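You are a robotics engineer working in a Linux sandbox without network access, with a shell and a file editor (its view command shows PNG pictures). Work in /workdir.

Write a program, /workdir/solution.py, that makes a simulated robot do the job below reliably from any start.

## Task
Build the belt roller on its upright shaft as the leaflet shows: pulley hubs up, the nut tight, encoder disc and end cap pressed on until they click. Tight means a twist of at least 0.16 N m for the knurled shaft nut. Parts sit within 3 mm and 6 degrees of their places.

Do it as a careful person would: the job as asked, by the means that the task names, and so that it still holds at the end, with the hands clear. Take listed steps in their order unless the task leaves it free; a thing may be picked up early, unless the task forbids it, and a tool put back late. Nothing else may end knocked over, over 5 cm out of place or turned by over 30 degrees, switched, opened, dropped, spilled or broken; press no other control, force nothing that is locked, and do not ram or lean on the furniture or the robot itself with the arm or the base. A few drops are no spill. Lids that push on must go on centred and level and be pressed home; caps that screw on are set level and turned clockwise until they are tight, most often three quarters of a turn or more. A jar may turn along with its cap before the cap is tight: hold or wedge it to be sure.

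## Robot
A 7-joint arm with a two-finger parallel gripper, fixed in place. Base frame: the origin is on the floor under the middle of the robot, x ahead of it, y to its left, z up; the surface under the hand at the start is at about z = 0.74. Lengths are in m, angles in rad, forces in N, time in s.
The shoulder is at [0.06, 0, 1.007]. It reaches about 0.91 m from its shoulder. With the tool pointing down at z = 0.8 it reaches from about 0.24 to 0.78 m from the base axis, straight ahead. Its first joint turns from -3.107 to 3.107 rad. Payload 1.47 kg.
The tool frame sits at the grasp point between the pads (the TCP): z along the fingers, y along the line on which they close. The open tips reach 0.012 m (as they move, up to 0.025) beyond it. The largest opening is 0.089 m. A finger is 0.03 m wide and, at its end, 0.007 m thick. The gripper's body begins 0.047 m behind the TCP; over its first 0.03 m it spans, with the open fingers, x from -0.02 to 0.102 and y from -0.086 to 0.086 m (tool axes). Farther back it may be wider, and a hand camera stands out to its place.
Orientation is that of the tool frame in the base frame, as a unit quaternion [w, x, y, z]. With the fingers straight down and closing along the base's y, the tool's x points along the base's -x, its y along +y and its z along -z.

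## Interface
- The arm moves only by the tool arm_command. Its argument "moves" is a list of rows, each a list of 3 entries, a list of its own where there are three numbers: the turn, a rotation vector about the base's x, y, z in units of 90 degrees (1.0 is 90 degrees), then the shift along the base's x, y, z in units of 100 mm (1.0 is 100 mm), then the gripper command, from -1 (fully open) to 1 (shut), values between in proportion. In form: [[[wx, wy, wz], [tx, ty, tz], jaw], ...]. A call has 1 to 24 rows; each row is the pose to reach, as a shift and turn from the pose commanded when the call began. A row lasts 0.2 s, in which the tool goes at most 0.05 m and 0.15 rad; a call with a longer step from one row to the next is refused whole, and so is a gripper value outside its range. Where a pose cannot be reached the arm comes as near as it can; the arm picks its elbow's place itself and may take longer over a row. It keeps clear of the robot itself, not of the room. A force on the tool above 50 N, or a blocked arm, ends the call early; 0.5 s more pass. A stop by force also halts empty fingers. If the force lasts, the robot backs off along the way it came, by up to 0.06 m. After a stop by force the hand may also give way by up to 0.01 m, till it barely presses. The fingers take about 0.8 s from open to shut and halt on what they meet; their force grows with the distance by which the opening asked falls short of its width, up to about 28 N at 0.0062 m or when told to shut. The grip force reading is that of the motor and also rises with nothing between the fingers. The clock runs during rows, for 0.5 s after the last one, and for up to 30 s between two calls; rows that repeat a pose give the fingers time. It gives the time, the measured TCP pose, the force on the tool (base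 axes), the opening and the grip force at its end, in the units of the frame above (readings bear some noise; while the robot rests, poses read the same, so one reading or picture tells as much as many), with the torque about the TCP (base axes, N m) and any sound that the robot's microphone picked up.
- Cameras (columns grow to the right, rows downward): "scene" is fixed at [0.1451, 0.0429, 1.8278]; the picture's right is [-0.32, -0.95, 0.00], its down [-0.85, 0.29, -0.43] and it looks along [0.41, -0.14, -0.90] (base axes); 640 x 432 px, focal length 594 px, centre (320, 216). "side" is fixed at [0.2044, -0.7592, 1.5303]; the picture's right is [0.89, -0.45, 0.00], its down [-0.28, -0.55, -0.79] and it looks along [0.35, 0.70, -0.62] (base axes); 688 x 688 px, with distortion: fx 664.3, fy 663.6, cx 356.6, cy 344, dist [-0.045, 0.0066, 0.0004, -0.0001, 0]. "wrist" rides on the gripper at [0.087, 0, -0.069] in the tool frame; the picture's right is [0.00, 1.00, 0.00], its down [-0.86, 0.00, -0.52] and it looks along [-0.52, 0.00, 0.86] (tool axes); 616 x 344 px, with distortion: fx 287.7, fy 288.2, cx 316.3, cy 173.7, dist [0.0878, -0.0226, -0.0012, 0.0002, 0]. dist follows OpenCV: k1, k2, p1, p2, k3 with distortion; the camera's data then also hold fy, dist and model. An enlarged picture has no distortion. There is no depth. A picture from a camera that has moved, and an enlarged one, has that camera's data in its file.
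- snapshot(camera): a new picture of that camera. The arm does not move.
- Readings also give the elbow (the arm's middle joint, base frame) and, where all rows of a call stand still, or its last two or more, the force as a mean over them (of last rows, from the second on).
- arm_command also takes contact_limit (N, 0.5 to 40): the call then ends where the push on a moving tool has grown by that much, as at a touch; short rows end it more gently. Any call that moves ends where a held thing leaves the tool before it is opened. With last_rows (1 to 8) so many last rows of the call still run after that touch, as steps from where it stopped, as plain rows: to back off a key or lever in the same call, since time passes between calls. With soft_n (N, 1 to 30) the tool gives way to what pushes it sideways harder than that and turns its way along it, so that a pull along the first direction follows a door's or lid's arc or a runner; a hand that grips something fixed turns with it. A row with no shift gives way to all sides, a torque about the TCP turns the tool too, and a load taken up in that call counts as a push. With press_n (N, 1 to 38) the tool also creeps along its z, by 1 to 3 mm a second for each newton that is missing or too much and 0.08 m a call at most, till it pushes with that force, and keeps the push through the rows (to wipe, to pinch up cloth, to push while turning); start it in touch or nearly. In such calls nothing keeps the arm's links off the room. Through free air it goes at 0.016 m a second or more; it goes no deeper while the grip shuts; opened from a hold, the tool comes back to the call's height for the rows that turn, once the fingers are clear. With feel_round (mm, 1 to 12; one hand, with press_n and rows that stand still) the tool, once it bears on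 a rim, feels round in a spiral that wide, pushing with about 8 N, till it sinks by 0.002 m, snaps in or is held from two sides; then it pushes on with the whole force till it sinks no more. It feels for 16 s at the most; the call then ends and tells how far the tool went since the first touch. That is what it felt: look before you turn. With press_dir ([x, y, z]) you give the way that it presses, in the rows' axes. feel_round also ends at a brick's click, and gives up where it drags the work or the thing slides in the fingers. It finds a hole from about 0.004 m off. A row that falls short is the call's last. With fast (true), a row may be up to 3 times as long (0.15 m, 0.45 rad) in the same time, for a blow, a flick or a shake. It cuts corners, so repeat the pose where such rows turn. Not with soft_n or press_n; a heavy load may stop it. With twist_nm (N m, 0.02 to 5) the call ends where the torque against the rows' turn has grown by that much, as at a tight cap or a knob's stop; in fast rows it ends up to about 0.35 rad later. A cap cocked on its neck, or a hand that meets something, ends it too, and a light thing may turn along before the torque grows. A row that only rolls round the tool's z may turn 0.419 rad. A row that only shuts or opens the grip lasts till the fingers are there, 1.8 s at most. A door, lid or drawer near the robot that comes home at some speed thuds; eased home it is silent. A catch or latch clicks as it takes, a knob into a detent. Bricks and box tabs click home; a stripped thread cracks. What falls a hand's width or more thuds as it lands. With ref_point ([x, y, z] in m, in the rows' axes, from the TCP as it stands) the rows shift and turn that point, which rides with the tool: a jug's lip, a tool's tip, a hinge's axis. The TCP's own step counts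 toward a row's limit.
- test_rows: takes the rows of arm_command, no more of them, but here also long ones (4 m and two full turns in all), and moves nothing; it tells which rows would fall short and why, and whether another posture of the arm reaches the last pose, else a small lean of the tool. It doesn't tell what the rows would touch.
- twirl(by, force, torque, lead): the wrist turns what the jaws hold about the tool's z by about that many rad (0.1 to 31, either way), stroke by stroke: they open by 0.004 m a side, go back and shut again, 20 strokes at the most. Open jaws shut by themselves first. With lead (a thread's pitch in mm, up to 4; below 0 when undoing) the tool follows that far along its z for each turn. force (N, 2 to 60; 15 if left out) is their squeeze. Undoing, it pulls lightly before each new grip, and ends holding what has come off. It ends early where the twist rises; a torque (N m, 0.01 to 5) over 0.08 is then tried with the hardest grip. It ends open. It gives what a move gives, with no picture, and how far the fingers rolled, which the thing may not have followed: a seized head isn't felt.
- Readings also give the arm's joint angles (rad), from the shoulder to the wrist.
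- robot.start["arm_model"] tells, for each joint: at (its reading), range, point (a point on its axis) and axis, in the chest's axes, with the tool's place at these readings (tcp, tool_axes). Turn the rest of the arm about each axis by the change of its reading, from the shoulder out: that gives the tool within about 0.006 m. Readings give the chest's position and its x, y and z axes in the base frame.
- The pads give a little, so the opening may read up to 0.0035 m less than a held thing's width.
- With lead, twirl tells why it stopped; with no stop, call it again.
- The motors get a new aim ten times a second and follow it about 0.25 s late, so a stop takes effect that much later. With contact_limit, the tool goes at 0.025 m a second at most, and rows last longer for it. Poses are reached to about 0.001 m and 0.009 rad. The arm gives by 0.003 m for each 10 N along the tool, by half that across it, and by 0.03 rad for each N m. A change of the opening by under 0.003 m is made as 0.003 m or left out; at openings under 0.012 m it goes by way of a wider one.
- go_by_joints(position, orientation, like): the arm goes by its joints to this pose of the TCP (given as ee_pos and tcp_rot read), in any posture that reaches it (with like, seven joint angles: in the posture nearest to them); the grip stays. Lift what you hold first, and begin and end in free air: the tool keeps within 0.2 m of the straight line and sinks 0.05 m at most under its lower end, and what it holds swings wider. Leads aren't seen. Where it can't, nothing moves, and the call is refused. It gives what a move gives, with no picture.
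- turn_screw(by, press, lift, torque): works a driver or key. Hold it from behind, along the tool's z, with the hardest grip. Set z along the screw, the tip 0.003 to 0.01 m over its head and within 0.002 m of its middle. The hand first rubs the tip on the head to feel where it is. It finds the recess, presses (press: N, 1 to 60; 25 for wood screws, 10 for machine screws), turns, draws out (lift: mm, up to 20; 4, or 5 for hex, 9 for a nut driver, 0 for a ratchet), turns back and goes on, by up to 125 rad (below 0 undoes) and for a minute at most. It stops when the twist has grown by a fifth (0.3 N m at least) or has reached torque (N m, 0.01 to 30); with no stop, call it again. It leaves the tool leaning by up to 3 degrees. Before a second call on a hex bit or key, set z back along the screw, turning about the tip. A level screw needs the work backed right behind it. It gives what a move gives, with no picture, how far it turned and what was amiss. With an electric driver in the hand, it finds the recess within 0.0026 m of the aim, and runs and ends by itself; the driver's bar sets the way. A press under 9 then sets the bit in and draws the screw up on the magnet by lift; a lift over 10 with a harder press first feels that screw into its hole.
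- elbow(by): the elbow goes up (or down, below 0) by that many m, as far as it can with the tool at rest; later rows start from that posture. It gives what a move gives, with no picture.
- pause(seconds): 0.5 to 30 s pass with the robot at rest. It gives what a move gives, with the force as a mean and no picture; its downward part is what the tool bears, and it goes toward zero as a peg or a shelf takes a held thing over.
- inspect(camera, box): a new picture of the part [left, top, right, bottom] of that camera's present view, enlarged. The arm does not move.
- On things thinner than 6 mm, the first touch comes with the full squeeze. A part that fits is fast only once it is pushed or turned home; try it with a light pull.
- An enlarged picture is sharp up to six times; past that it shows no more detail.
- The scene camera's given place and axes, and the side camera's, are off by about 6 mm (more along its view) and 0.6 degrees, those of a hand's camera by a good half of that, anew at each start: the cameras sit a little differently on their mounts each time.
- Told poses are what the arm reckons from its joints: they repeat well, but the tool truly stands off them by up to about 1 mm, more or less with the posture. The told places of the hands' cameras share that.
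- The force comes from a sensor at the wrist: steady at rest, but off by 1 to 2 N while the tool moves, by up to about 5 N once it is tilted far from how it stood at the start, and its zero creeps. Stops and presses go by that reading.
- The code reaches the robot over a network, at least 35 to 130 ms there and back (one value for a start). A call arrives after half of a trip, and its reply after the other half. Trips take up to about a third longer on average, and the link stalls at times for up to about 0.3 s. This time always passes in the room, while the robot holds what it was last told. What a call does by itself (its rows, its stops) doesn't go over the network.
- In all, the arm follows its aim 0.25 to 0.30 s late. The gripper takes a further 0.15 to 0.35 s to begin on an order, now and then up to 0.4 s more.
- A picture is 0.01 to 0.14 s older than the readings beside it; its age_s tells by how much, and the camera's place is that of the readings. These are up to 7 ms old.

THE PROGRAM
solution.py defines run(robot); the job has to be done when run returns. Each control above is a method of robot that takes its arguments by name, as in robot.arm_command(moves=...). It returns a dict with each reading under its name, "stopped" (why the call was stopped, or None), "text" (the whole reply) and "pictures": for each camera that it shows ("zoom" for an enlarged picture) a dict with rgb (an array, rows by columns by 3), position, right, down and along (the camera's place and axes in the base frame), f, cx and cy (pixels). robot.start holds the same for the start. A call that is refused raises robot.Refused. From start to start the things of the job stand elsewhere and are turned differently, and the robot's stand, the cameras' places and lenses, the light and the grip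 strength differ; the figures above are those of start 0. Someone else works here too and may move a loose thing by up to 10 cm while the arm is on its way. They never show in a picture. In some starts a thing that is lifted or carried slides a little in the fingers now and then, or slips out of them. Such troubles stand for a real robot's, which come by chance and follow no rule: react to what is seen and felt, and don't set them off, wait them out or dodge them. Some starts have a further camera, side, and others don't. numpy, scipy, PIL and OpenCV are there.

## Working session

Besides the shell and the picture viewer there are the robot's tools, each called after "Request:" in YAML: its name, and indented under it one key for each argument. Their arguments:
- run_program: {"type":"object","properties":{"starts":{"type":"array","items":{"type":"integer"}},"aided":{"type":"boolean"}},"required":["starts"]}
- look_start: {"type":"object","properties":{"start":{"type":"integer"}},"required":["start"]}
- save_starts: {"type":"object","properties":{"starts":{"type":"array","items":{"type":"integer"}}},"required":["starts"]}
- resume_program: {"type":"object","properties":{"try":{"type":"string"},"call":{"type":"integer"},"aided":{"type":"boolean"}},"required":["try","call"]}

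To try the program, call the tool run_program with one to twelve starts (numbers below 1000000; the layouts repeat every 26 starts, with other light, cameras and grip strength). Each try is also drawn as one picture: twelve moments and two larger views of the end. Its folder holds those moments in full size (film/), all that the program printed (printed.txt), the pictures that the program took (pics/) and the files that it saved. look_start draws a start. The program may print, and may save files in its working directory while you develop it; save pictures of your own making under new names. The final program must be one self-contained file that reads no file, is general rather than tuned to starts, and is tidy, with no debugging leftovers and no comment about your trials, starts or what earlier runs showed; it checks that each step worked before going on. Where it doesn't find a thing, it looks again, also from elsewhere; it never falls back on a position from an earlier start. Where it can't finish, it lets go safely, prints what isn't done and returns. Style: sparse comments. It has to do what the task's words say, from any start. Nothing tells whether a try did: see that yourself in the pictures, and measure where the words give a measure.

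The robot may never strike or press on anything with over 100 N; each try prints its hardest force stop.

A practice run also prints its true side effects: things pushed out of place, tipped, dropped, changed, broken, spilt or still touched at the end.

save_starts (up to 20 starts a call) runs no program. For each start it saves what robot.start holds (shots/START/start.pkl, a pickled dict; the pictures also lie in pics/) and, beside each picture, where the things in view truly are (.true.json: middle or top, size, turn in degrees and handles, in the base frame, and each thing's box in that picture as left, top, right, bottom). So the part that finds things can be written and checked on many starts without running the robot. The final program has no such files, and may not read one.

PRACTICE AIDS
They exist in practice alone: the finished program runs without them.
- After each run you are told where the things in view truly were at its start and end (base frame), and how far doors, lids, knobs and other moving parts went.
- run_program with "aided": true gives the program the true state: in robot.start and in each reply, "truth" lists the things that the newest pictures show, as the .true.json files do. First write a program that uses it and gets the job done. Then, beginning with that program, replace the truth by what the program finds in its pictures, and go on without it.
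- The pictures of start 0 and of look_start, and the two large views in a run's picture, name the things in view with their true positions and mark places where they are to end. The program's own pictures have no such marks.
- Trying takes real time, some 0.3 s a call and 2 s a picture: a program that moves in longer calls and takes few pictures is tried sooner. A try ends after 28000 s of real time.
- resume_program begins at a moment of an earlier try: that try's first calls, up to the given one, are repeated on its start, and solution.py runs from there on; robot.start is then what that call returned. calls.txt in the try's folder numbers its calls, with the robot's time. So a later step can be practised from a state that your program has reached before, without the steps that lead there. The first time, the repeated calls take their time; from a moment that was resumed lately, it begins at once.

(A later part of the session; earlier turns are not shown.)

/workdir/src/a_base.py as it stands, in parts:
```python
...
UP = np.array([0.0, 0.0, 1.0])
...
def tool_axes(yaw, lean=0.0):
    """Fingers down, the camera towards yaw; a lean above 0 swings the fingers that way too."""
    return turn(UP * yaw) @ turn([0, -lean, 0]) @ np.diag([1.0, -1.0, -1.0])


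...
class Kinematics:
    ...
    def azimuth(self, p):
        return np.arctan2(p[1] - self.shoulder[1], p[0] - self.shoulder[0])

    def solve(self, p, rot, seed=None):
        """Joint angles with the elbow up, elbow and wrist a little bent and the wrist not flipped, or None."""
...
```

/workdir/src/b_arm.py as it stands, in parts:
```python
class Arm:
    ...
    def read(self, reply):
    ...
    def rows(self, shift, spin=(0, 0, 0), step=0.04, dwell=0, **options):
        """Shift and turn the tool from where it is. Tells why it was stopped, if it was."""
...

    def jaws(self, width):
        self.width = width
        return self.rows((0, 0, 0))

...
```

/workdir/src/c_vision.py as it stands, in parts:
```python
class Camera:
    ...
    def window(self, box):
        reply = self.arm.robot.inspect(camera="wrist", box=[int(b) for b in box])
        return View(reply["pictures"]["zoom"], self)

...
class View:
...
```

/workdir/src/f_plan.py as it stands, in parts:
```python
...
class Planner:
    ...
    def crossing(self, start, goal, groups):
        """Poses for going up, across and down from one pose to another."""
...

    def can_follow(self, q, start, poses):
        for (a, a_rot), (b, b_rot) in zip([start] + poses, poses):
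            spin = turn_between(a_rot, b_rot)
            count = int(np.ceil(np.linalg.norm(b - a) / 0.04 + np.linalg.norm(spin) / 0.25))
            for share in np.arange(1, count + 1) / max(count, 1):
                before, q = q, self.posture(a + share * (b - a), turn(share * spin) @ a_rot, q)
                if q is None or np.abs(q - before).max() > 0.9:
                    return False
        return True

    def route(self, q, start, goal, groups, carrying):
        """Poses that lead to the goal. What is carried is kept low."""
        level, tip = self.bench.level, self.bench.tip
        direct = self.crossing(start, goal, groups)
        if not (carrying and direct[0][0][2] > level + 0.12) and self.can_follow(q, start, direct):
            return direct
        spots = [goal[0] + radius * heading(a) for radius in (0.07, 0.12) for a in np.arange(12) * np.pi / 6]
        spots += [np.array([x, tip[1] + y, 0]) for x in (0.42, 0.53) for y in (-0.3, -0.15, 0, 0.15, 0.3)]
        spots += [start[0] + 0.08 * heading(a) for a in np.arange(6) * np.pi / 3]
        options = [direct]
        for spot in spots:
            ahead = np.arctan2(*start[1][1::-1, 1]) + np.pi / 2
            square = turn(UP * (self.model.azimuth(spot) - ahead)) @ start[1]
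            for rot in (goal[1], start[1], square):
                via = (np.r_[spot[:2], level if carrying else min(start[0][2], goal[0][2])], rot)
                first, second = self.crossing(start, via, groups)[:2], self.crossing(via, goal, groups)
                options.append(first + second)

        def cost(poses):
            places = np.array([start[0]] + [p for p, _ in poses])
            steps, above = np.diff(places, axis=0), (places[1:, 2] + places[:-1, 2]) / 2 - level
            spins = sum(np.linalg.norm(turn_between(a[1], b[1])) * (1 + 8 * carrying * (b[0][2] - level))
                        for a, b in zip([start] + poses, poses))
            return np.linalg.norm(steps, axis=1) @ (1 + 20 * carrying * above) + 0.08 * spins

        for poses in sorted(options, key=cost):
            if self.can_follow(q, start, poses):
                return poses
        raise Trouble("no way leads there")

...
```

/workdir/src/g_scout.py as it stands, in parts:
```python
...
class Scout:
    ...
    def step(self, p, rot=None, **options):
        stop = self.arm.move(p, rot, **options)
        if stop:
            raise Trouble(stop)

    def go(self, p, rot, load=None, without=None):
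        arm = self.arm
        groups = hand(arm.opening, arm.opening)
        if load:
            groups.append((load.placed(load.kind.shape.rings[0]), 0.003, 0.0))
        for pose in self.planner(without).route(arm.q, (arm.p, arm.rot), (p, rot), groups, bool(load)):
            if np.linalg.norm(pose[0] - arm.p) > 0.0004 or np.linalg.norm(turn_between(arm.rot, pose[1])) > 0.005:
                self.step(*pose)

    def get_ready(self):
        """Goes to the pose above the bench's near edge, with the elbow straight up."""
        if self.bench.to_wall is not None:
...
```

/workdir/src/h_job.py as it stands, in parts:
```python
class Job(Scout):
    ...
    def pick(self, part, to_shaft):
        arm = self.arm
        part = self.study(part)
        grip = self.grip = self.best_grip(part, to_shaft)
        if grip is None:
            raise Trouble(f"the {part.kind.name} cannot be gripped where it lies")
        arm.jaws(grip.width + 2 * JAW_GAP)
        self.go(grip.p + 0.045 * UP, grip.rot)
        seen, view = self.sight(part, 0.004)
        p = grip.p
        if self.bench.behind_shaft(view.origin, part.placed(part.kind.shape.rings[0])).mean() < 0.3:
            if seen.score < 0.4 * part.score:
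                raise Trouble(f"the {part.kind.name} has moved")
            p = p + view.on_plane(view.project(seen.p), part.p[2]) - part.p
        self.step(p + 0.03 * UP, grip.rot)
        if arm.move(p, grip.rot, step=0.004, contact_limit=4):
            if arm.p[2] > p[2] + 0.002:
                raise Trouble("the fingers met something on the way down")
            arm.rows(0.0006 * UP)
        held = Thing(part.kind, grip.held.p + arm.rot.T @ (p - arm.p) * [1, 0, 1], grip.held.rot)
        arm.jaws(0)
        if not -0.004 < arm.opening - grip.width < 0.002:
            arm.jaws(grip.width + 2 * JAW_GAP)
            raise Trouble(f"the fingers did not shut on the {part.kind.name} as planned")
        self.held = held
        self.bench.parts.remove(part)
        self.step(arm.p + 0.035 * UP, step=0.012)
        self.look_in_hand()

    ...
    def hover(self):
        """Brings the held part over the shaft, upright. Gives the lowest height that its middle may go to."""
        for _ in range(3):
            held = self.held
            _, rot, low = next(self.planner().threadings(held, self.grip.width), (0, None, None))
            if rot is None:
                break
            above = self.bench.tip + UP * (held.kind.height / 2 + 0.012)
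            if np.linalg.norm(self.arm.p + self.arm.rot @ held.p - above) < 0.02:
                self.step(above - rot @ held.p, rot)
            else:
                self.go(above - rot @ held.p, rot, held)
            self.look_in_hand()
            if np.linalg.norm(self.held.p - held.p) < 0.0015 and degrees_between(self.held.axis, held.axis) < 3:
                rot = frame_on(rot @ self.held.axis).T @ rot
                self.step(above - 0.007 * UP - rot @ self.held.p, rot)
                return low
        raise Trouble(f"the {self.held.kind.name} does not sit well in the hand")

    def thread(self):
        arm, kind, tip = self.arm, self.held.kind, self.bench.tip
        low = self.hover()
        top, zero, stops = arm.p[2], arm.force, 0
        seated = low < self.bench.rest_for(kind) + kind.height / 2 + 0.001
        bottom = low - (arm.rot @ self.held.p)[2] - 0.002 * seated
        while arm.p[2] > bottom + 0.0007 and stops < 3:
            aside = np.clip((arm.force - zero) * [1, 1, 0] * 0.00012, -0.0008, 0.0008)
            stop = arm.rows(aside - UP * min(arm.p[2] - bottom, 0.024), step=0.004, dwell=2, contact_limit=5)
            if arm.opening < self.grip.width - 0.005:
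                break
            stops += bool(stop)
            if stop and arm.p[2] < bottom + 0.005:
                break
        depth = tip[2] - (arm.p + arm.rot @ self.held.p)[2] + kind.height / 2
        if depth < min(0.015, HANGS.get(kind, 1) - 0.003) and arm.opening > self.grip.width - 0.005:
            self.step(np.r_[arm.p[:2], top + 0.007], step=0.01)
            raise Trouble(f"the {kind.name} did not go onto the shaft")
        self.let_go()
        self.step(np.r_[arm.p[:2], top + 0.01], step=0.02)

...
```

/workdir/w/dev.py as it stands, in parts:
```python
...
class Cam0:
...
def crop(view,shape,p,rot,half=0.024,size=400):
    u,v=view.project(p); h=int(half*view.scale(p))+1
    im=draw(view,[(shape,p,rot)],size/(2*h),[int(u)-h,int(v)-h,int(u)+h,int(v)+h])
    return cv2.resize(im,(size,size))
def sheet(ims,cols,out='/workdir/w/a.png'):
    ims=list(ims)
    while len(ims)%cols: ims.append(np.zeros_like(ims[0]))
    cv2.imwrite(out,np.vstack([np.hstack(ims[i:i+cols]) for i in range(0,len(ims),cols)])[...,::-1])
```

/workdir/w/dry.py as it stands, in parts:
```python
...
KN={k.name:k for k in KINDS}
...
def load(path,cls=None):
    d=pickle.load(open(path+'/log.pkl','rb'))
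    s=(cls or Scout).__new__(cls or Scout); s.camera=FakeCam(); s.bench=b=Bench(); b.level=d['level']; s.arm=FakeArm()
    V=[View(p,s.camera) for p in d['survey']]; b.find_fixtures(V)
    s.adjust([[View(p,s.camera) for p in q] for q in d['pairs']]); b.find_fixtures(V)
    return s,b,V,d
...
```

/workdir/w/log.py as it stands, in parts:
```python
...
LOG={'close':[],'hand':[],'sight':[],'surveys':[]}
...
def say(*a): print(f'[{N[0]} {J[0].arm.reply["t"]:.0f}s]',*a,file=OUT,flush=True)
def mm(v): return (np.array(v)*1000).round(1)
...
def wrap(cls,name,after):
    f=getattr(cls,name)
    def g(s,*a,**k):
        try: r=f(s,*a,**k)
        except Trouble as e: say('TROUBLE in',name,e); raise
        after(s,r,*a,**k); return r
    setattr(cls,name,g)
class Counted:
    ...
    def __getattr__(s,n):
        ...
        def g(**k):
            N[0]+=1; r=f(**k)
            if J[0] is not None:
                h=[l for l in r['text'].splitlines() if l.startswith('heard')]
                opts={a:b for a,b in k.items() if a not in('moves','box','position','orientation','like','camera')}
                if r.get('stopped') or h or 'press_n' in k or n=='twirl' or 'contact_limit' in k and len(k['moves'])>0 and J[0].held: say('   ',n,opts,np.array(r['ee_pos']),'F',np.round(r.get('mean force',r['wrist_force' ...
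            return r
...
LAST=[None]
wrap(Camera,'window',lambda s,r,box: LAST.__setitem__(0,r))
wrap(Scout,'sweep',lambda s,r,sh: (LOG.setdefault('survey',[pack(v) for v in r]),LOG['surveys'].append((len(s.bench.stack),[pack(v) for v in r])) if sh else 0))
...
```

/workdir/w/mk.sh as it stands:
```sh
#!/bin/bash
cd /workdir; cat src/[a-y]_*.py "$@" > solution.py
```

```bash
cd /workdir && python - <<'E'
s=open('src/f_plan.py').read()
a=s.index("        options = [direct]\n"); b=s.index("        def cost(poses):")
s=s[:a]+'''
        def through(*vias):
            stops = [start, *vias, goal]
            return [pose for a, b in zip(stops, stops[1:]) for pose in self.crossing(a, b, groups)[:2]] + [goal]

        def fingers_down(p):
            return tool_axes(self.model.azimuth(p))

        options = [direct, through(*((p, fingers_down(p)) for p, _ in (start, goal)))]
        for spot in spots:
            via = np.r_[spot[:2], level if carrying else min(start[0][2], goal[0][2])]
            options += [through((via, rot)) for rot in (goal[1], start[1], fingers_down(spot))]

'''+s[b:]
open('src/f_plan.py','w').write(s)
E
export OMP_NUM_THREADS=1; (python w/sim.py runs/025_start104 runs/023_start29 runs/024_start{80,86} > w/o1.txt 2>&1 &  python w/sim.py runs/024_start{91,97} > w/o2.txt 2>&1; wait); cat w/o1.txt w/o2.txt
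```

```text
runs/025_start104 14 []
   bea:45/59 sho:38/50 pul:38/63 pul:38/47 pul:0/65 lon:0/45 pul:0/27 pul:0/11 pul:0/0 sho:38/0 bea:0/0 nut:30/0 enc:0/0 end:0/0 | moves 275 bad 1 t 35
runs/023_start29 14 [('short spacer', 41), ('encoder disc', 180)]
   bea:45/59 sho:38/50 pul:38/63 pul:38/47 pul:0/65 lon:0/45 pul:0/27 pul:0/11 pul:0/0 sho:90/0 bea:0/0 nut:0/0 set-enc enc:60/0 end:38/0 | moves 283 bad 1 t 43
runs/024_start80 14 [('pulley', 28), ('short spacer', 90)]
   bea:45/58 sho:38/50 pul:38/63 pul:38/47 pul:0/65 lon:0/45 pul:0/27 pul:0/11 pul:0/0 sho:53/7 bea:60/0 nut:0/0 enc:0/0 end:0/0 | moves 270 bad 0 t 35
runs/024_start86 14 [('nut', 51)]
   bea:45/59 sho:38/50 pul:38/63 pul:38/47 pul:0/65 lon:0/45 pul:0/27 pul:0/11 pul:0/0 sho:0/0 bea:0/0 nut:38/0 enc:0/0 end:0/0 | moves 267 bad 3 t 44
runs/024_start91 14 [('end cap', 168), ('bearing', 32), ('short spacer', 15)]
Trying again: the end cap cannot be gripped where it lies
AssertionError()
   bea:45/58 set-bea sho:38/50 pul:38/31 pul:38/15 pul:0/65 lon:0/45 pul:0/27 pul:0/11 pul:38/0 sho:10/0 bea:0/0 nut:10/0 enc:10/0 | moves 267 bad 0 t 47
runs/024_start97 14 [('pulley', 25), ('short spacer', 37)]
   bea:45/59 sho:38/51 pul:38/63 pul:38/47 pul:0/66 lon:0/45 pul:0/28 pul:0/12 pul:0/0 sho:0/0 bea:0/0 nut:0/0 enc:0/0 end:0/0 | moves 263 bad 0 t 30
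```

```bash
cd /workdir && w/mk.sh w/log.py
```

```text
(no output)
```

Request:
run_program:
  starts: [104]

```text
start 104: the program ran to its end; ended at 263 s after 174 calls; force stops 0; side effects: none; picture: runs/026_start104/film.png
truly, at the start (base frame, m): ball bearing middle [0.472, -0.226, 0.744], turned -63.0 degrees; short spacer middle [0.518, 0.016, 0.745], turned 128.0 degrees; belt pulley middle [0.59, 0.228, 0.748], turned 149.0 degrees; belt pulley middle [0.446, -0.007, 0.748], turned -28.0 degrees; belt pulley middle [0.714, 0.053, 0.756], turned 46.0 degrees; long spacer middle [0.628, -0.422, 0.751], turned 159.0 degrees; belt pulley middle [0.564, 0.159, 0.748], turned -158.0 degrees; belt pulley middle [0.534, -0.124, 0.748], turned 177.0 degrees; belt pulley middle [0.397, 0.097, 0.748], turned -39.0 degrees; short spacer middle [0.733, -0.019, 0.745], turned 19.0 degrees; ball bearing middle [0.426, -0.104, 0.744], turned -44.0 degrees; knurled shaft nut middle [0.724, -0.129, 0.746], turned 4.0 degrees; encoder disc middle [0.515, 0.075, 0.746], turned -103.0 degrees; shaft end cap middle [0.571, 0.052, 0.747], turned -111.0 degrees
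truly, at the end (base frame, m): ball bearing middle [0.635, -0.055, 0.778], turned -93.0 degrees; short spacer middle [0.635, -0.055, 0.787], turned -34.0 degrees; belt pulley middle [0.59, 0.228, 0.748], turned 149.0 degrees; belt pulley middle [0.446, -0.007, 0.748], turned -28.0 degrees; belt pulley middle [0.714, 0.053, 0.756], turned 46.0 degrees; long spacer middle [0.628, -0.422, 0.751], turned 159.0 degrees; belt pulley middle [0.635, -0.055, 0.8], turned 60.0 degrees; belt pulley middle [0.534, -0.124, 0.748], turned 177.0 degrees; belt pulley middle [0.397, 0.097, 0.748], turned -39.0 degrees; short spacer middle [0.733, -0.019, 0.745], turned 19.0 degrees; ball bearing middle [0.426, -0.104, 0.744], turned -44.0 degrees; knurled shaft nut middle [0.724, -0.129, 0.746], turned 4.0 degrees; encoder disc middle [0.515, 0.075, 0.746], turned -103.0 degrees; shaft end cap middle [0.571, 0.052, 0.747], turned -111.0 degrees; leaflet middle [0.879, -0.207, 0.873], turned -90.0 degrees; pulley board middle [0.719, 0.146, 0.747], turned -92.0 degrees
Trying again: no way leads there
n survey
    views = [*views, *self.sweep(True)]
                      ~~~~~~~~~~^^^^^^
  File "solution.py", line 1419, in g
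    try: r=f(s,*a,**k)
           ~^^^^^^^^^^
  File "solution.py", line 1045, in sweep
    self.get_ready()
    ~~~~~~~~~~~~~~^^
  File "solution.py", line 1038, in get_ready
    self.go(*READY)
    ~~~~~~~^^^^^^^^
  File "solution.py", line 1031, in go
    for pose in self.planner(without).route(arm.q, (arm.p, arm.rot), (p, rot), groups, bool(load)):
                ~~~~~~~~~~~~~~~~~~~~~~~~~~~^^^^^^^^^^^^^^^^^^^^^^^^^^^^^^^^^^^^^^^^^^^^^^^^^^^^^^^
  File "solution.py", line 918, in route
    raise Trouble("no way leads there")
<run_path>.Trouble: no way leads there
```

```bash
cd /workdir && cat runs/026_start104/trace.txt | cut -c1-220
```

```text
[31 40s]     arm_command {'contact_limit': 3} [ 0.5104 -0.05    0.7655] F [-0.6  0.1  0.5] open 0.0281 stopped in row 14: the force on the tool changed by as much as was asked; the commanded pose now lies on the row's li
[70 78s] calibrated [ 1.7  0.2  2.2 -0.3  3.2 -3.3] [ 0.634  -0.0546  0.9658] 0.7402091666666666
[70 78s] parts 14 of 14 []
[76 116s] study bearing [ 0.4707 -0.2263  0.7442] moved [-0.  0.  0.] score 0.60 tilt 0
[84 130s]   sight 0.66 [-0.1  0.   0. ]
[89 135s]   in hand 0.56 [-14.2   1.3  24.4] 45.2 planned [-13.5   0.   23.2] 45.0 w 0.028 open 0.0271 direct True cost 2.7 q [-0.   0.2 -0.3  2.4 -1.5  0.6  2.4]
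[95 143s]   in hand 0.60 [-13.9   1.3  23.9] 45.1 planned [-13.5   0.   23.2] 45.0 w 0.028 open 0.0271 direct True cost 2.7 q [ 0.2  0.2 -0.   1.9 -0.9  1.   1.8]
[96 145s]   hover: low 0.8337 fall 55.5 F [ 0.3  0.2 -0.4]
[97 145s]     arm_command {'contact_limit': 5} [ 0.6332 -0.0463  0.9774] F [ 0.6  0.2 -0. ] open 0.0271 
[98 147s]     arm_command {'contact_limit': 5} [ 0.6329 -0.0473  0.9727] F [ 0.  -0.5  0.2] open 0.0271 stopped in row 4: the force on the tool changed by as much as was asked; the commanded pose now lies on the row's li
[99 148s]     arm_command {'contact_limit': 5} [ 0.6328 -0.0474  0.9724] F [ 0.2 -0.3  0. ] open 0.0271 stopped in row 3: the force on the tool changed by as much as was asked; the commanded pose now lies on the row's li
[100 150s]     arm_command {'contact_limit': 5} [ 0.6326 -0.0475  0.9587] F [0.  0.  0.6] open 0.0271 stopped in row 6: the force on the tool changed by as much as was asked; the commanded pose now lies on the row's line
[101 151s]     arm_command {} [ 0.6334 -0.0469  0.9584] F [0.2 0.1 0.3] open 0.0372  heard: thud
[106 159s]   sight 0.48 [0.3 0.1 0. ]
[106 159s]   on shaft bearing -0.4
[112 165s] study short spacer [0.5172 0.0162 0.7452] moved [-0.2  0.3  0. ] score 0.56 tilt 0
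[118 172s]   sight 0.63 [ 0.2 -0.2  0. ]
[123 178s]   in hand 0.61 [-12.2  -1.3  23.7] 38.4 planned [-12.    0.   23.3] 38.0 w 0.019 open 0.0187 direct True cost 1.2 q [ 0.6  0.2 -0.7  2.5  1.6  0.6 -2.2]
[129 188s]   in hand 0.56 [-11.9   1.3  23.4] 38.5 planned [-12.    0.   23.3] 38.0 w 0.019 open 0.0187 direct True cost 1.2 q [ 1.   0.3 -1.   1.9 -0.5  0.9  1.5]
[131 190s]   in hand 0.55 [-11.5   1.5  24.2] 38.5 planned [-12.    0.   23.3] 38.0 w 0.019 open 0.0187 direct True cost 1.2 q [ 0.7  0.8 -0.9  1.2 -0.   1.6  1.8]
[132 191s]   hover: low 0.8372 fall 50.0 F [ 0.3 -0.2  0. ]
[133 191s]     arm_command {'contact_limit': 5} [ 0.6372 -0.0498  0.978 ] F [ 0.3 -0.1 -0.2] open 0.0187 
[134 194s]     arm_command {'contact_limit': 5} [ 0.6375 -0.05    0.9537] F [ 0.4 -0.1 -0.2] open 0.0187 
[135 196s]     arm_command {'contact_limit': 5} [ 0.6375 -0.0499  0.9302] F [ 0.4 -0.2 -0.1] open 0.0187 
[136 198s]     arm_command {'contact_limit': 5} [ 0.6374 -0.0498  0.9056] F [ 0.5 -0.2 -0.3] open 0.0187 
[137 201s]     arm_command {'contact_limit': 5} [ 0.6374 -0.0495  0.882 ] F [ 0.4 -0.2 -0. ] open 0.0187 
[138 203s]     arm_command {'contact_limit': 5} [ 0.6368 -0.0498  0.8634] F [ 0.4 -0.  -0.2] open 0.0187 
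[144 215s]   sight 0.41 [-0.2  0.1  0. ]
[144 215s]   on shaft short spacer -0.0
[150 224s] study pulley [0.5628 0.1597 0.7482] moved [-0.2 -0.1  0. ] score 0.63 tilt 0
[154 231s]   sight 0.56 [-0.1 -0.   0. ]
[159 236s]   in hand 0.37 [-16.8  -0.9  28.5] 40.1 planned [-16.1   0.   27.3] 38.0 w 0.021 open 0.0208 direct True cost 2.7 q [ 0.5  0.3 -0.3  2.3  1.4  0.6 -2.1]
[164 246s]   in hand 0.41 [-16.8   1.4  27.8] 38.1 planned [-16.1   0.   27.3] 38.0 w 0.021 open 0.0208 direct True cost 2.7 q [ 1.3  0.6 -1.4  1.9 -0.   0.8  1.2]
[166 248s]   in hand 0.40 [-16.7   1.2  27.9] 38.1 planned [-16.1   0.   27.3] 38.0 w 0.021 open 0.0208 direct True cost 2.7 q [ 1.3  0.6 -1.4  1.9 -0.   0.9  1.2]
[167 248s]   hover: low 0.8623 fall 62.1 F [ 0.5  0.4 -0.2]
[168 248s]     arm_command {'contact_limit': 5} [ 0.6333 -0.0507  0.9873] F [ 0.4  0.4 -0. ] open 0.0208 
[169 251s]     arm_command {'contact_limit': 5} [ 0.6333 -0.0509  0.9633] F [ 0.4  0.4 -0.1] open 0.0208 
[170 253s]     arm_command {'contact_limit': 5} [ 0.6334 -0.0509  0.9391] F [ 0.5  0.6 -0.1] open 0.0208 
[171 255s]     arm_command {'contact_limit': 5} [ 0.6334 -0.0508  0.915 ] F [ 0.6  0.8 -0.1] open 0.0208 
[172 258s]     arm_command {'contact_limit': 5} [ 0.633  -0.0506  0.8946] F [ 0.7  0.8 -0.3] open 0.0208 
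[174 263s] TROUBLE in height_on_shaft no way leads there
[174 263s] TROUBLE in sweep no way leads there
[174 263s] end cpu 43
```

```bash
cd /workdir && cat > w/t21.py <<'E'
exec(open('w/dry.py').read())
d=pickle.load(open(sys.argv[1]+'/log.pkl','rb'))
cam=Cam0(d['error']); ims=[]
for name,p,rot,gp,gr,hp,hr,pic,op in d['hand'][:8]:
    v=View(pic,cam)
    print(name,'cam in tool',(rot.T@(v.told_origin-p)*1000).round(2),(v.told_axes@rot)[0].round(4),(hp*1000).round(1))
    ims.append(crop(v,KN[name].shape,p+rot@hp,rot@hr,0.026,380))
sheet(ims,4)
E
python w/t21.py runs/026_start104
```

```text
bearing cam in tool [ 85.9    0.93 -69.59] [ 0.0002  1.     -0.0022] [-14.2   1.3  24.4]
bearing cam in tool [ 86.21   1.22 -69.98] [-0.001   1.0001 -0.0002] [-13.9   1.3  23.9]
short spacer cam in tool [ 85.98  -1.3  -69.49] [-0.0009  1.      0.    ] [-12.2  -1.3  23.7]
short spacer cam in tool [ 86.23   1.2  -69.78] [-0.0007  1.     -0.0008] [-11.9   1.3  23.4]
short spacer cam in tool [ 86.79   1.31 -69.07] [-0.001   1.0001 -0.002 ] [-11.5   1.5  24.2]
pulley cam in tool [ 86.57  -0.95 -69.37] [-0.0014  1.0001 -0.0005] [-16.8  -0.9  28.5]
pulley cam in tool [ 85.8    1.22 -69.65] [-0.0003  1.     -0.0008] [-16.8   1.4  27.8]
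pulley cam in tool [ 85.99   1.04 -69.47] [ 0.0002  1.0001 -0.0004] [-16.7   1.2  27.9]
```

View /workdir/w/a.png

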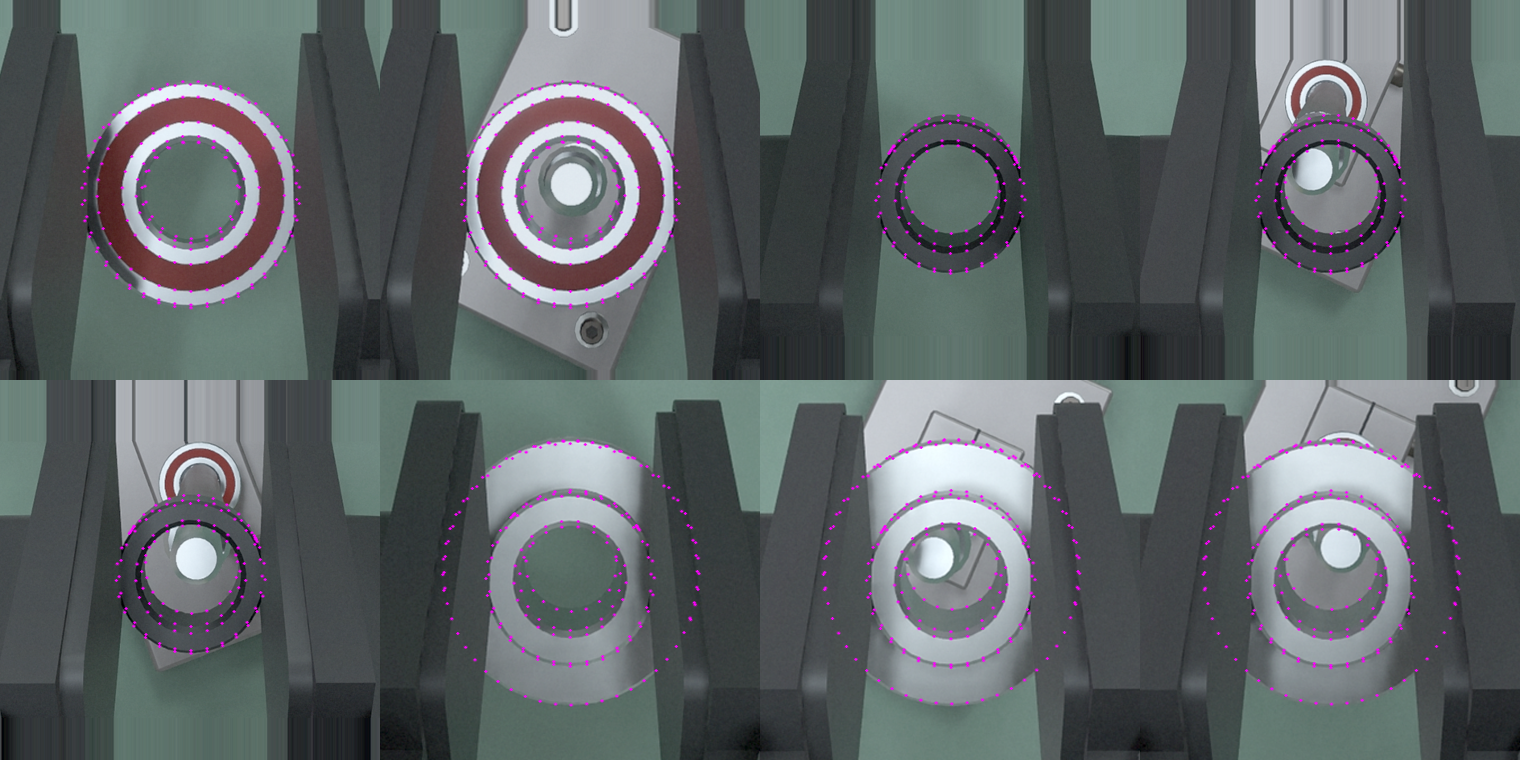

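```bash
cd /workdir && cat > w/t22.py <<'E'
exec(open('w/dry.py').read())
d=pickle.load(open(sys.argv[1]+'/log.pkl','rb'))
A=[];B=[]
for name,p,rot,gp,gr,hp,hr,pic,op in d['hand']:
    print(p, ((np.array(pic['position'])-p-rot@[0.087,0,-0.069])*1000).round(2))
    A.append(np.c_[rot,np.eye(3)]); B.append(np.array(pic['position'])-p)
x=np.linalg.lstsq(np.vstack(A),np.concatenate(B),rcond=None)[0]
print(x*1000,((np.vstack(A)@x-np.concatenate(B))*1000).round(2))
for s in range(0,26,3):
    S=pickle.load(open(f'shots/{s}/start.pkl','rb')); w=S['pictures']['wrist']; R=Rotation.from_quat(np.roll(S['tcp_rot'],-1)).as_matrix()
    print(s,S['ee_pos'],(R.T@(np.array(w['position'])-S['ee_pos'])*1000).round(2),(np.array([w[k] for k in ('right','down','along')])@R)[2].round(4))
print(S.keys(), w.keys()); print(S['text'][:1500])
E
python w/t22.py runs/026_start104
```

```text
[ 0.469  -0.2194  0.8053] [-1.2   0.92 -0.36]
[ 0.6318 -0.0473  1.0099] [-1.63  0.63  0.13]
[0.5136 0.012  0.8054] [-1.7   0.15 -0.24]
[ 0.63   -0.0501  1.0084] [-1.54  0.49  0.13]
[ 0.6374 -0.0503  1.0084] [-1.16  0.66 -0.08]
[0.5598 0.1561 0.815 ] [-1.11 -0.01  0.03]
[ 0.6304 -0.051   1.0179] [-1.66  0.71 -0.28]
[ 0.634  -0.0497  1.0185] [-1.4   0.56 -0.26]
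[ 87.6671   0.0688 -70.3846  -1.2578   0.3235  -1.6026] [-0.26 -0.13  0.21  0.1   0.13 -0.28  0.26 -0.1   0.14  0.08  0.12 -0.24 -0.05  0.01 -0.02 -0.25  0.02 -0.13  0.18 -0.07  0.17 -0.07  0.03  0.16]
0 [0.3506, 0.2654, 1.2301] [ 87.7  -0.1 -69.3] [-0.5174 -0.0002  0.8558]
3 [0.2901, 0.2247, 1.2225] [ 85.74  -1.1  -69.03] [-0.5195 -0.0023  0.8545]
6 [0.4128, 0.2385, 1.2009] [ 86.5  -1.5 -69.3] [-0.5168 -0.0002  0.8561]
9 [0.3676, -0.1348, 1.2483] [ 86.8   1.1 -69.3] [-0.5174 -0.0004  0.8558]
12 [0.3609, -0.2983, 1.2031] [ 86.06  -1.4  -69.07] [-0.5167  0.0012  0.8561]
15 [0.265, 0.2883, 1.2525] [ 86.8   -1.04 -69.3 ] [-0.5172  0.0011  0.8559]
18 [0.4433, 0.0529, 1.2232] [ 87.     0.99 -69.1 ] [-0.5173 -0.0001  0.8558]
21 [0.2956, 0.2399, 1.2426] [ 87.96   0.64 -68.97] [-0.5163  0.0006  0.8563]
24 [0.2971, 0.1194, 1.2381] [ 85.3   0.2 -69.1] [-0.5174 -0.0003  0.8557]
dict_keys(['stopped', 'text', 't', 'ee_pos', 'tcp_rot', 'wrist_force', 'moment', 'opening', 'grasp_force', 'joint angles', 'elbow', 'chest position', 'chest axes', 'pictures', 'arm_model']) dict_keys(['position', 'right', 'down', 'along', 'f', 'cx', 'cy', 'fy', 'dist', 'model', 'age_s', 'rgb'])
t: 0.0
ee_pos: [0.2971, 0.1194, 1.2381]
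tcp_rot: [0.0, 0.0, 1.0, 0.0]
wrist_force: [0.0, 0.0, 0.0]
moment: [0.0, 0.0, 0.0]
opening: 0.0888
grasp_force: 0.1
joint angles: [1.127, -0.583, -0.342, 1.709, -0.202, 1.981, -2.386]
elbow: [0.0241, -0.1159, 1.279]
chest position: [-0.0001, -0.0, 1.0071]
chest axes: [[1.0, -0.0002, 0.0], [0.0002, 1.0, 0.0], [0.0, 0.0, 1.0]]
```

```bash
cd /workdir && python - <<'E'
def sub(f,a,b):
    s=open(f).read(); assert a in s,(f,a); open(f,'w').write(s.replace(a,b))
sub('src/c_vision.py','''        reply = self.arm.robot.inspect(camera="wrist", box=[int(b) for b in box])
        return View(reply["pictures"]["zoom"], self)''','''        arm = self.arm
        picture = arm.read(arm.robot.inspect(camera="wrist", box=[int(b) for b in box]))["pictures"]["zoom"]
        self.gap = picture["position"] - (arm.p + arm.rot @ self.place), np.array([picture[k] for k in ("right", "down", "along")]) @ arm.rot - self.axes
        return View(dict(picture, position=arm.p + arm.rot @ self.place), self)''')
sub('src/f_plan.py','''    def can_follow(self, q, start, poses):
''','''    def can_follow(self, start, poses):
        q = self.model.solve(*start)
''')
sub('src/f_plan.py','''if q is None or np.abs(q - before).max() > 0.9:''','''if q is None or before is not None and np.abs(q - before).max() > 0.9:''')
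sub('src/f_plan.py','self.can_follow(q, ','self.can_follow(')
sub('src/f_plan.py','def route(self, q, start','def route(self, start')
sub('src/g_scout.py','route(arm.q, (arm.p','route((arm.p')
sub('src/g_scout.py','''                self.step(*pose)
''','''                self.step(*pose)
            if abs(arm.q[2]) > 0.6:
                arm.read(arm.robot.elbow(by=0.15))
''')
sub('src/b_arm.py','''    def jaws(self''','''    def settle(self, goal, point=(0, 0, 0)):
        """Corrects what a move has missed, till a point that rides with the tool is at the goal."""
        for _ in range(4):
            miss = goal - self.p - self.rot @ point
            if np.linalg.norm(miss) < 0.0003 or self.rows(miss):
                return

    def jaws(self''')
sub('src/h_job.py','''                self.step(above - 0.007 * UP - rot @ self.held.p, rot)
''','''                self.step(above - 0.007 * UP - rot @ self.held.p, rot)
                self.arm.settle(above - 0.007 * UP, self.held.p)
''')
sub('src/h_job.py','''        self.step(p + 0.03 * UP, grip.rot)
''','''        self.step(p + 0.03 * UP, grip.rot)
        arm.settle(p + 0.03 * UP)
''')
sub('src/h_job.py','''        top, zero, stops = arm.p[2], arm.force, 0
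''','''        top, zero, stops, line = arm.p[2], arm.force, 0, tip.copy()
''')
sub('src/h_job.py','''            aside = np.clip((arm.force - zero) * [1, 1, 0] * 0.00012, -0.0008, 0.0008)
''','''            line += np.clip((arm.force - zero) * 0.00012, -0.0008, 0.0008)
            aside = (line - arm.p - arm.rot @ self.held.p) * [1, 1, 0]
''')
sub('w/log.py',"wrap(Camera,'window',lambda s,r,box: LAST.__setitem__(0,r))","""wrap(Camera,'window',lambda s,r,box: (LAST.__setitem__(0,r),LOG.setdefault('gap',[]).append((s.arm.p,s.arm.rot,s.arm.q,*s.gap))))
wrap(Arm,'settle',lambda s,r,g,pt=(0,0,0): say('  settled',mm(g-s.p-s.rot@pt)))""")
sub('w/log.py',"or n=='twirl' or","or n in('twirl','elbow') or")
sub('w/log.py',"""np.array(r['ee_pos']),'F',""","""np.array(r['ee_pos']),*([mm((J[0].bench.tip-r['ee_pos']-J[0].arm.rot@J[0].held.p)[:2])] if J[0].held else []),*([np.round(r['joint angles'],1)] if n=='elbow' else []),'F',""")
sub('w/log.py',"r.get('stopped') or '',*h","(r.get('stopped') or '')[:70],*h")
E
w/mk.sh w/log.py
```

```text
(no output)
```

Request:
run_program:
  starts: [104]

```text
start 104: the program crashed; ended at 8 s after 5 calls; force stops 0; side effects: none; picture: runs/027_start104/film.png
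truly, at the start (base frame, m): ball bearing middle [0.472, -0.226, 0.744], turned -63.0 degrees; short spacer middle [0.518, 0.016, 0.745], turned 128.0 degrees; belt pulley middle [0.59, 0.228, 0.748], turned 149.0 degrees; belt pulley middle [0.446, -0.007, 0.748], turned -28.0 degrees; belt pulley middle [0.714, 0.053, 0.756], turned 46.0 degrees; long spacer middle [0.628, -0.422, 0.751], turned 159.0 degrees; belt pulley middle [0.564, 0.159, 0.748], turned -158.0 degrees; belt pulley middle [0.534, -0.124, 0.748], turned 177.0 degrees; belt pulley middle [0.397, 0.097, 0.748], turned -39.0 degrees; short spacer middle [0.733, -0.019, 0.745], turned 19.0 degrees; ball bearing middle [0.426, -0.104, 0.744], turned -44.0 degrees; knurled shaft nut middle [0.724, -0.129, 0.746], turned 4.0 degrees; encoder disc middle [0.515, 0.075, 0.746], turned -103.0 degrees; shaft end cap middle [0.571, 0.052, 0.747], turned -111.0 degrees
truly, at the end (base frame, m): ball bearing middle [0.472, -0.226, 0.744], turned -63.0 degrees; short spacer middle [0.518, 0.016, 0.745], turned 128.0 degrees; belt pulley middle [0.59, 0.228, 0.748], turned 149.0 degrees; belt pulley middle [0.446, -0.007, 0.748], turned -28.0 degrees; belt pulley middle [0.714, 0.053, 0.756], turned 46.0 degrees; long spacer middle [0.628, -0.422, 0.751], turned 159.0 degrees; belt pulley middle [0.564, 0.159, 0.748], turned -158.0 degrees; belt pulley middle [0.534, -0.124, 0.748], turned 177.0 degrees; belt pulley middle [0.397, 0.097, 0.748], turned -39.0 degrees; short spacer middle [0.733, -0.019, 0.745], turned 19.0 degrees; ball bearing middle [0.426, -0.104, 0.744], turned -44.0 degrees; knurled shaft nut middle [0.724, -0.129, 0.746], turned 4.0 degrees; encoder disc middle [0.515, 0.075,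 0.746], turned -103.0 degrees; shaft end cap middle [0.571, 0.052, 0.747], turned -111.0 degrees; pulley board middle [0.719, 0.146, 0.747], turned -92.0 degrees
1194, in prepare
    views = self.sweep(False)
  File "solution.py", line 1434, in g
    try: r=f(s,*a,**k)
           ~^^^^^^^^^^
  File "solution.py", line 1063, in sweep
    views.append(self.camera.window(box))
                 ~~~~~~~~~~~~~~~~~~^^^^^
  File "solution.py", line 1434, in g
    try: r=f(s,*a,**k)
           ~^^^^^^^^^^
  File "solution.py", line 175, in window
    picture = arm.read(arm.robot.inspect(camera="wrist", box=[int(b) for b in box]))["pictures"]["zoom"]
              ~~~~~~~~^^^^^^^^^^^^^^^^^^^^^^^^^^^^^^^^^^^^^^^^^^^^^^^^^^^^^^^^^^^^^^
  File "solution.py", line 118, in read
    w, x, y, z = reply["tcp_rot"]
                 ~~~~~^^^^^^^^^^^
KeyError: 'tcp_rot'

Traceback (most recent call last):
  File "solution.py", line 1472, in run
    say('end cpu',round(time.process_time()-t0)); pickle.dump(LOG,open('log.pkl','wb'))
    ~~~^^^^^^^^^^^^^^^^^^^^^^^^^^^^^^^^^^^^^^^^^
  File "solution.py", line 1428, in say
    def say(*a): print(f'[{N[0]} {J[0].arm.reply["t"]:.0f}s]',*a,file=OUT,flush=True)
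                                  ~~~~~~~~~~~~~~^^^^^
KeyError: 't'
```

```bash
cd /workdir && cat > w/ed.py <<'E'
def sub(f,a,b,n=None):
    f='/workdir/'+f; s=open(f).read(); assert a in s,(f,a); open(f,'w').write(s.replace(a,b) if n is None else s.replace(a,b,n))
def between(f,a,b,new):
    f='/workdir/'+f; s=open(f).read(); i=s.index(a); j=s.index(b,i) if b else len(s); open(f,'w').write(s[:i]+new+s[j:])
E
python - <<'E'
exec(open('/workdir/w/ed.py').read())
sub('src/c_vision.py','''picture = arm.read(arm.robot.inspect(camera="wrist", box=[int(b) for b in box]))["pictures"]["zoom"]''','''picture = arm.robot.inspect(camera="wrist", box=[int(b) for b in box])["pictures"]["zoom"]''')
E
w/mk.sh w/log.py
```

```text
(no output)
```

Request:
run_program:
  starts: [104]

```text
start 104: the program ran to its end; ended at 1556 s after 1042 calls; force stops 0; side effects: none; picture: runs/028_start104/film.png
truly, at the start (base frame, m): ball bearing middle [0.472, -0.226, 0.744], turned -63.0 degrees; short spacer middle [0.518, 0.016, 0.745], turned 128.0 degrees; belt pulley middle [0.59, 0.228, 0.748], turned 149.0 degrees; belt pulley middle [0.446, -0.007, 0.748], turned -28.0 degrees; belt pulley middle [0.714, 0.053, 0.756], turned 46.0 degrees; long spacer middle [0.628, -0.422, 0.751], turned 159.0 degrees; belt pulley middle [0.564, 0.159, 0.748], turned -158.0 degrees; belt pulley middle [0.534, -0.124, 0.748], turned 177.0 degrees; belt pulley middle [0.397, 0.097, 0.748], turned -39.0 degrees; short spacer middle [0.733, -0.019, 0.745], turned 19.0 degrees; ball bearing middle [0.426, -0.104, 0.744], turned -44.0 degrees; knurled shaft nut middle [0.724, -0.129, 0.746], turned 4.0 degrees; encoder disc middle [0.515, 0.075, 0.746], turned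 -103.0 degrees; shaft end cap middle [0.571, 0.052, 0.747], turned -111.0 degrees
truly, at the end (base frame, m): ball bearing middle [0.635, -0.055, 0.778], turned -50.0 degrees; short spacer middle [0.635, -0.055, 0.787], turned 10.0 degrees; belt pulley middle [0.635, -0.055, 0.901], turned 114.0 degrees; belt pulley middle [0.635, -0.055, 0.869], turned -31.0 degrees; belt pulley middle [0.635, -0.055, 0.885], turned 40.0 degrees; long spacer middle [0.635, -0.055, 0.85], turned -172.0 degrees; belt pulley middle [0.635, -0.055, 0.8], turned 59.0 degrees; belt pulley middle [0.635, -0.055, 0.831], turned -164.0 degrees; belt pulley middle [0.635, -0.055, 0.816], turned -171.0 degrees; short spacer middle [0.635, -0.055, 0.914], turned 14.0 degrees; ball bearing middle [0.635, -0.055, 0.923], turned -34.0 degrees; knurled shaft nut middle [0.635, -0.055, 0.935], turned -84.0 degrees; encoder disc middle [0.635, -0.055, 0.949], turned -123.0 degrees; shaft end cap middle [0.635, -0.055, 0.963], turned -115.0 degrees
Trying again: the encoder disc cannot be gripped where it lies
Trying again: the encoder disc cannot be gripped where it lies
Trying again: the encoder disc is not where it was seen
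Trying again: the encoder disc cannot be gripped where it lies
Trying again: the encoder disc cannot be gripped where it lies
Trying again: the encoder disc cannot be gripped where it lies
Trying again: the encoder disc cannot be gripped where it lies
Trying again: the encoder disc cannot be gripped where it lies
Trying again: the encoder disc cannot be gripped where it lies
done
```

```bash
cd /workdir && cut -c1-190 runs/028_start104/trace.txt | sed 's/arm_command //; s/stopped in row/row/; s/the force on the tool changed by as much as was asked.*/TOUCH/' | awk 'NR<45'; echo ...; grep -n "study nut" runs/028_start104/trace.txt
```

```text
[31 40s]     {'contact_limit': 3} [ 0.5151 -0.0502  0.7654] F [-0.1  0.1  0.3] open 0.0281 row 15: the force on the tool changed by as much as was ask
[70 80s] calibrated [ 1.4  1.5  3.  -0.5  2.4 -1.6] [ 0.6353 -0.0549  0.9659] 0.7401091666666666
[70 80s] parts 14 of 14 []
[76 110s] study bearing [ 0.4719 -0.2264  0.7441] moved [ 0.2 -0.1  0. ] score 0.60 tilt 0
[84 121s]   sight 0.64 [-0.3  0.2  0. ]
[88 124s]   settled [ 0.1 -0.  -0. ]
[92 129s]   in hand 0.56 [-14.    0.2  23.9] 44.8 planned [-13.5   0.   23.2] 45.0 w 0.028 open 0.0271 direct True cost 2.7 q [-0.   0.2 -0.3  2.4 -1.5  0.6  2.4]
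[98 136s]   in hand 0.60 [-13.8   0.1  23.9] 44.5 planned [-13.5   0.   23.2] 45.0 w 0.028 open 0.0271 direct True cost 2.7 q [ 0.2  0.2 -0.   1.9 -0.9  1.   1.8]
[102 139s]   settled [-0.1 -0.2  0.1]
[102 139s]   hover: low 0.8358 fall 57.7 F [ 1.   0.3 -0.1]
[103 139s]     {'contact_limit': 5} [ 0.6326 -0.048   0.9777] [-0.  -0.4] F [0.6 0.3 0. ] open 0.0271 
[104 142s]     {'contact_limit': 5} [ 0.6326 -0.0484  0.9537] [-0.1  0. ] F [ 0.6  0.1 -0.1] open 0.0271 
[105 144s]     {'contact_limit': 5} [ 0.6323 -0.0488  0.9293] [0.2 0.4] F [ 0.6  0.3 -0.1] open 0.0271 
[106 146s]     {'contact_limit': 5} [ 0.6323 -0.048   0.9057] [ 0.3 -0.3] F [ 0.6  0.3 -0.1] open 0.0271 
[107 149s]     {'contact_limit': 5} [ 0.6331 -0.0483  0.8822] [-0.5 -0. ] F [0.5 0.2 0. ] open 0.0271 
[108 151s]     {'contact_limit': 5} [ 0.632  -0.0487  0.862 ] [0.6 0.4] F [ 2.3  0.6 -0.1] open 0.0271 
[114 162s]   sight 0.48 [-0.1  0.2  0. ]
[114 162s]   on shaft bearing -0.3
[120 167s] study short spacer [0.5186 0.0161 0.7451] moved [0.2 0.2 0. ] score 0.58 tilt 0
[126 175s]   sight 0.58 [-0.1 -0.4  0. ]
[131 179s]   settled [ 0.6  0.2 -0.5]
[135 184s]   in hand 0.59 [-12.   -0.2  22.8] 38.1 planned [-12.    0.   23.3] 38.0 w 0.019 open 0.0187 direct True cost 1.2 q [ 0.4  0.2 -0.5  2.5  1.5  0.6 -2.2]
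[140 193s]     elbow {'by': 0.15} [ 0.6342 -0.0506  1.0102] [-1.  -0.2] [ 0.7  0.2 -0.6  1.9 -0.6  1.   1.6] F [0.6 0.2 0. ] open 0.0187 
[142 194s]     elbow {'by': 0.15} [ 0.6331 -0.0513  1.0077] [0.1 0.5] [ 0.7  0.2 -0.6  1.9 -0.6  1.   1.6] F [0.6 0.2 0.4] open 0.0187 
[143 195s]   in hand 0.57 [-12.1   0.1  22.9] 38.3 planned [-12.    0.   23.3] 38.0 w 0.019 open 0.0187 direct True cost 1.2 q [ 0.7  0.2 -0.6  1.9 -0.6  1.   1.6]
[148 199s]   settled [-0.2 -0.4  0.8]
[148 199s]   hover: low 0.8377 fall 50.6 F [0.4 0.3 0.1]
[149 199s]     {'contact_limit': 5} [ 0.634  -0.0502  0.977 ] [-0.4 -0.2] F [0.5 0.5 0. ] open 0.0187 
[150 202s]     {'contact_limit': 5} [ 0.6334 -0.0509  0.9524] [0.2 0.5] F [0.6 0.5 0.2] open 0.0187 
[151 204s]     {'contact_limit': 5} [ 0.6337 -0.0501  0.929 ] [-0.1 -0.3] F [0.2 0.2 0.2] open 0.0187 
[152 206s]     {'contact_limit': 5} [ 0.6335 -0.0503  0.9046] [ 0.1 -0.1] F [0.4 0.3 0.1] open 0.0187 
[153 209s]     {'contact_limit': 5} [ 0.6336 -0.0507  0.8804] [-0.   0.3] F [0.3 0.3 0.2] open 0.0187 
[154 211s]     {'contact_limit': 5} [ 0.6334 -0.05    0.8637] [ 0.2 -0.4] F [0.4 0.2 0.1] open 0.0187 
[157 217s]     elbow {'by': 0.15} [ 0.6336 -0.0499  1.0105] [ 0.7  0.2 -0.6  1.8 -0.6  1.   1.6] F [0.4 0.2 0.1] open 0.0281 
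[161 223s]   sight 0.41 [0.3 0.2 0. ]
[161 223s]   on shaft short spacer -0.8
[166 229s] study pulley [0.564  0.1595 0.7481] moved [-0.2  0.2  0. ] score 0.63 tilt 0
[170 234s]   sight 0.57 [-0.  -0.4  0. ]
[175 238s]   settled [-0.4 -0.1 -0.4]
[179 243s]   in hand 0.35 [-16.7   0.1  27.1] 40.3 planned [-16.1   0.   27.3] 38.0 w 0.021 open 0.0208 direct True cost 2.7 q [ 0.4  0.3 -0.3  2.2  1.4  0.6 -2.1]
[181 248s]     elbow {'by': 0.15} [0.5988 0.0109 0.812 ] [ 53.4 -65.2] [ 0.4  0.5 -0.4  1.9  0.3  0.8 -0.2] F [ 0.2  0.2 -0.2] open 0.0208 
[185 254s]   in hand 0.40 [-15.7   0.1  26.8] 38.2 planned [-16.1   0.   27.3] 38.0 w 0.021 open 0.0208 direct True cost 2.7 q [ 0.6  0.2 -0.6  1.9 -0.7  1.   1.6]
[190 258s]   settled [-0.5  0.2  0.3]
[190 258s]   hover: low 0.8314 fall 31.3 F [0.4 0.3 0.1]
...
211:[586 752s] study nut [ 0.7238 -0.1293  0.7466] moved [-0.4 -0.1  0. ] score 0.52 tilt 0
```

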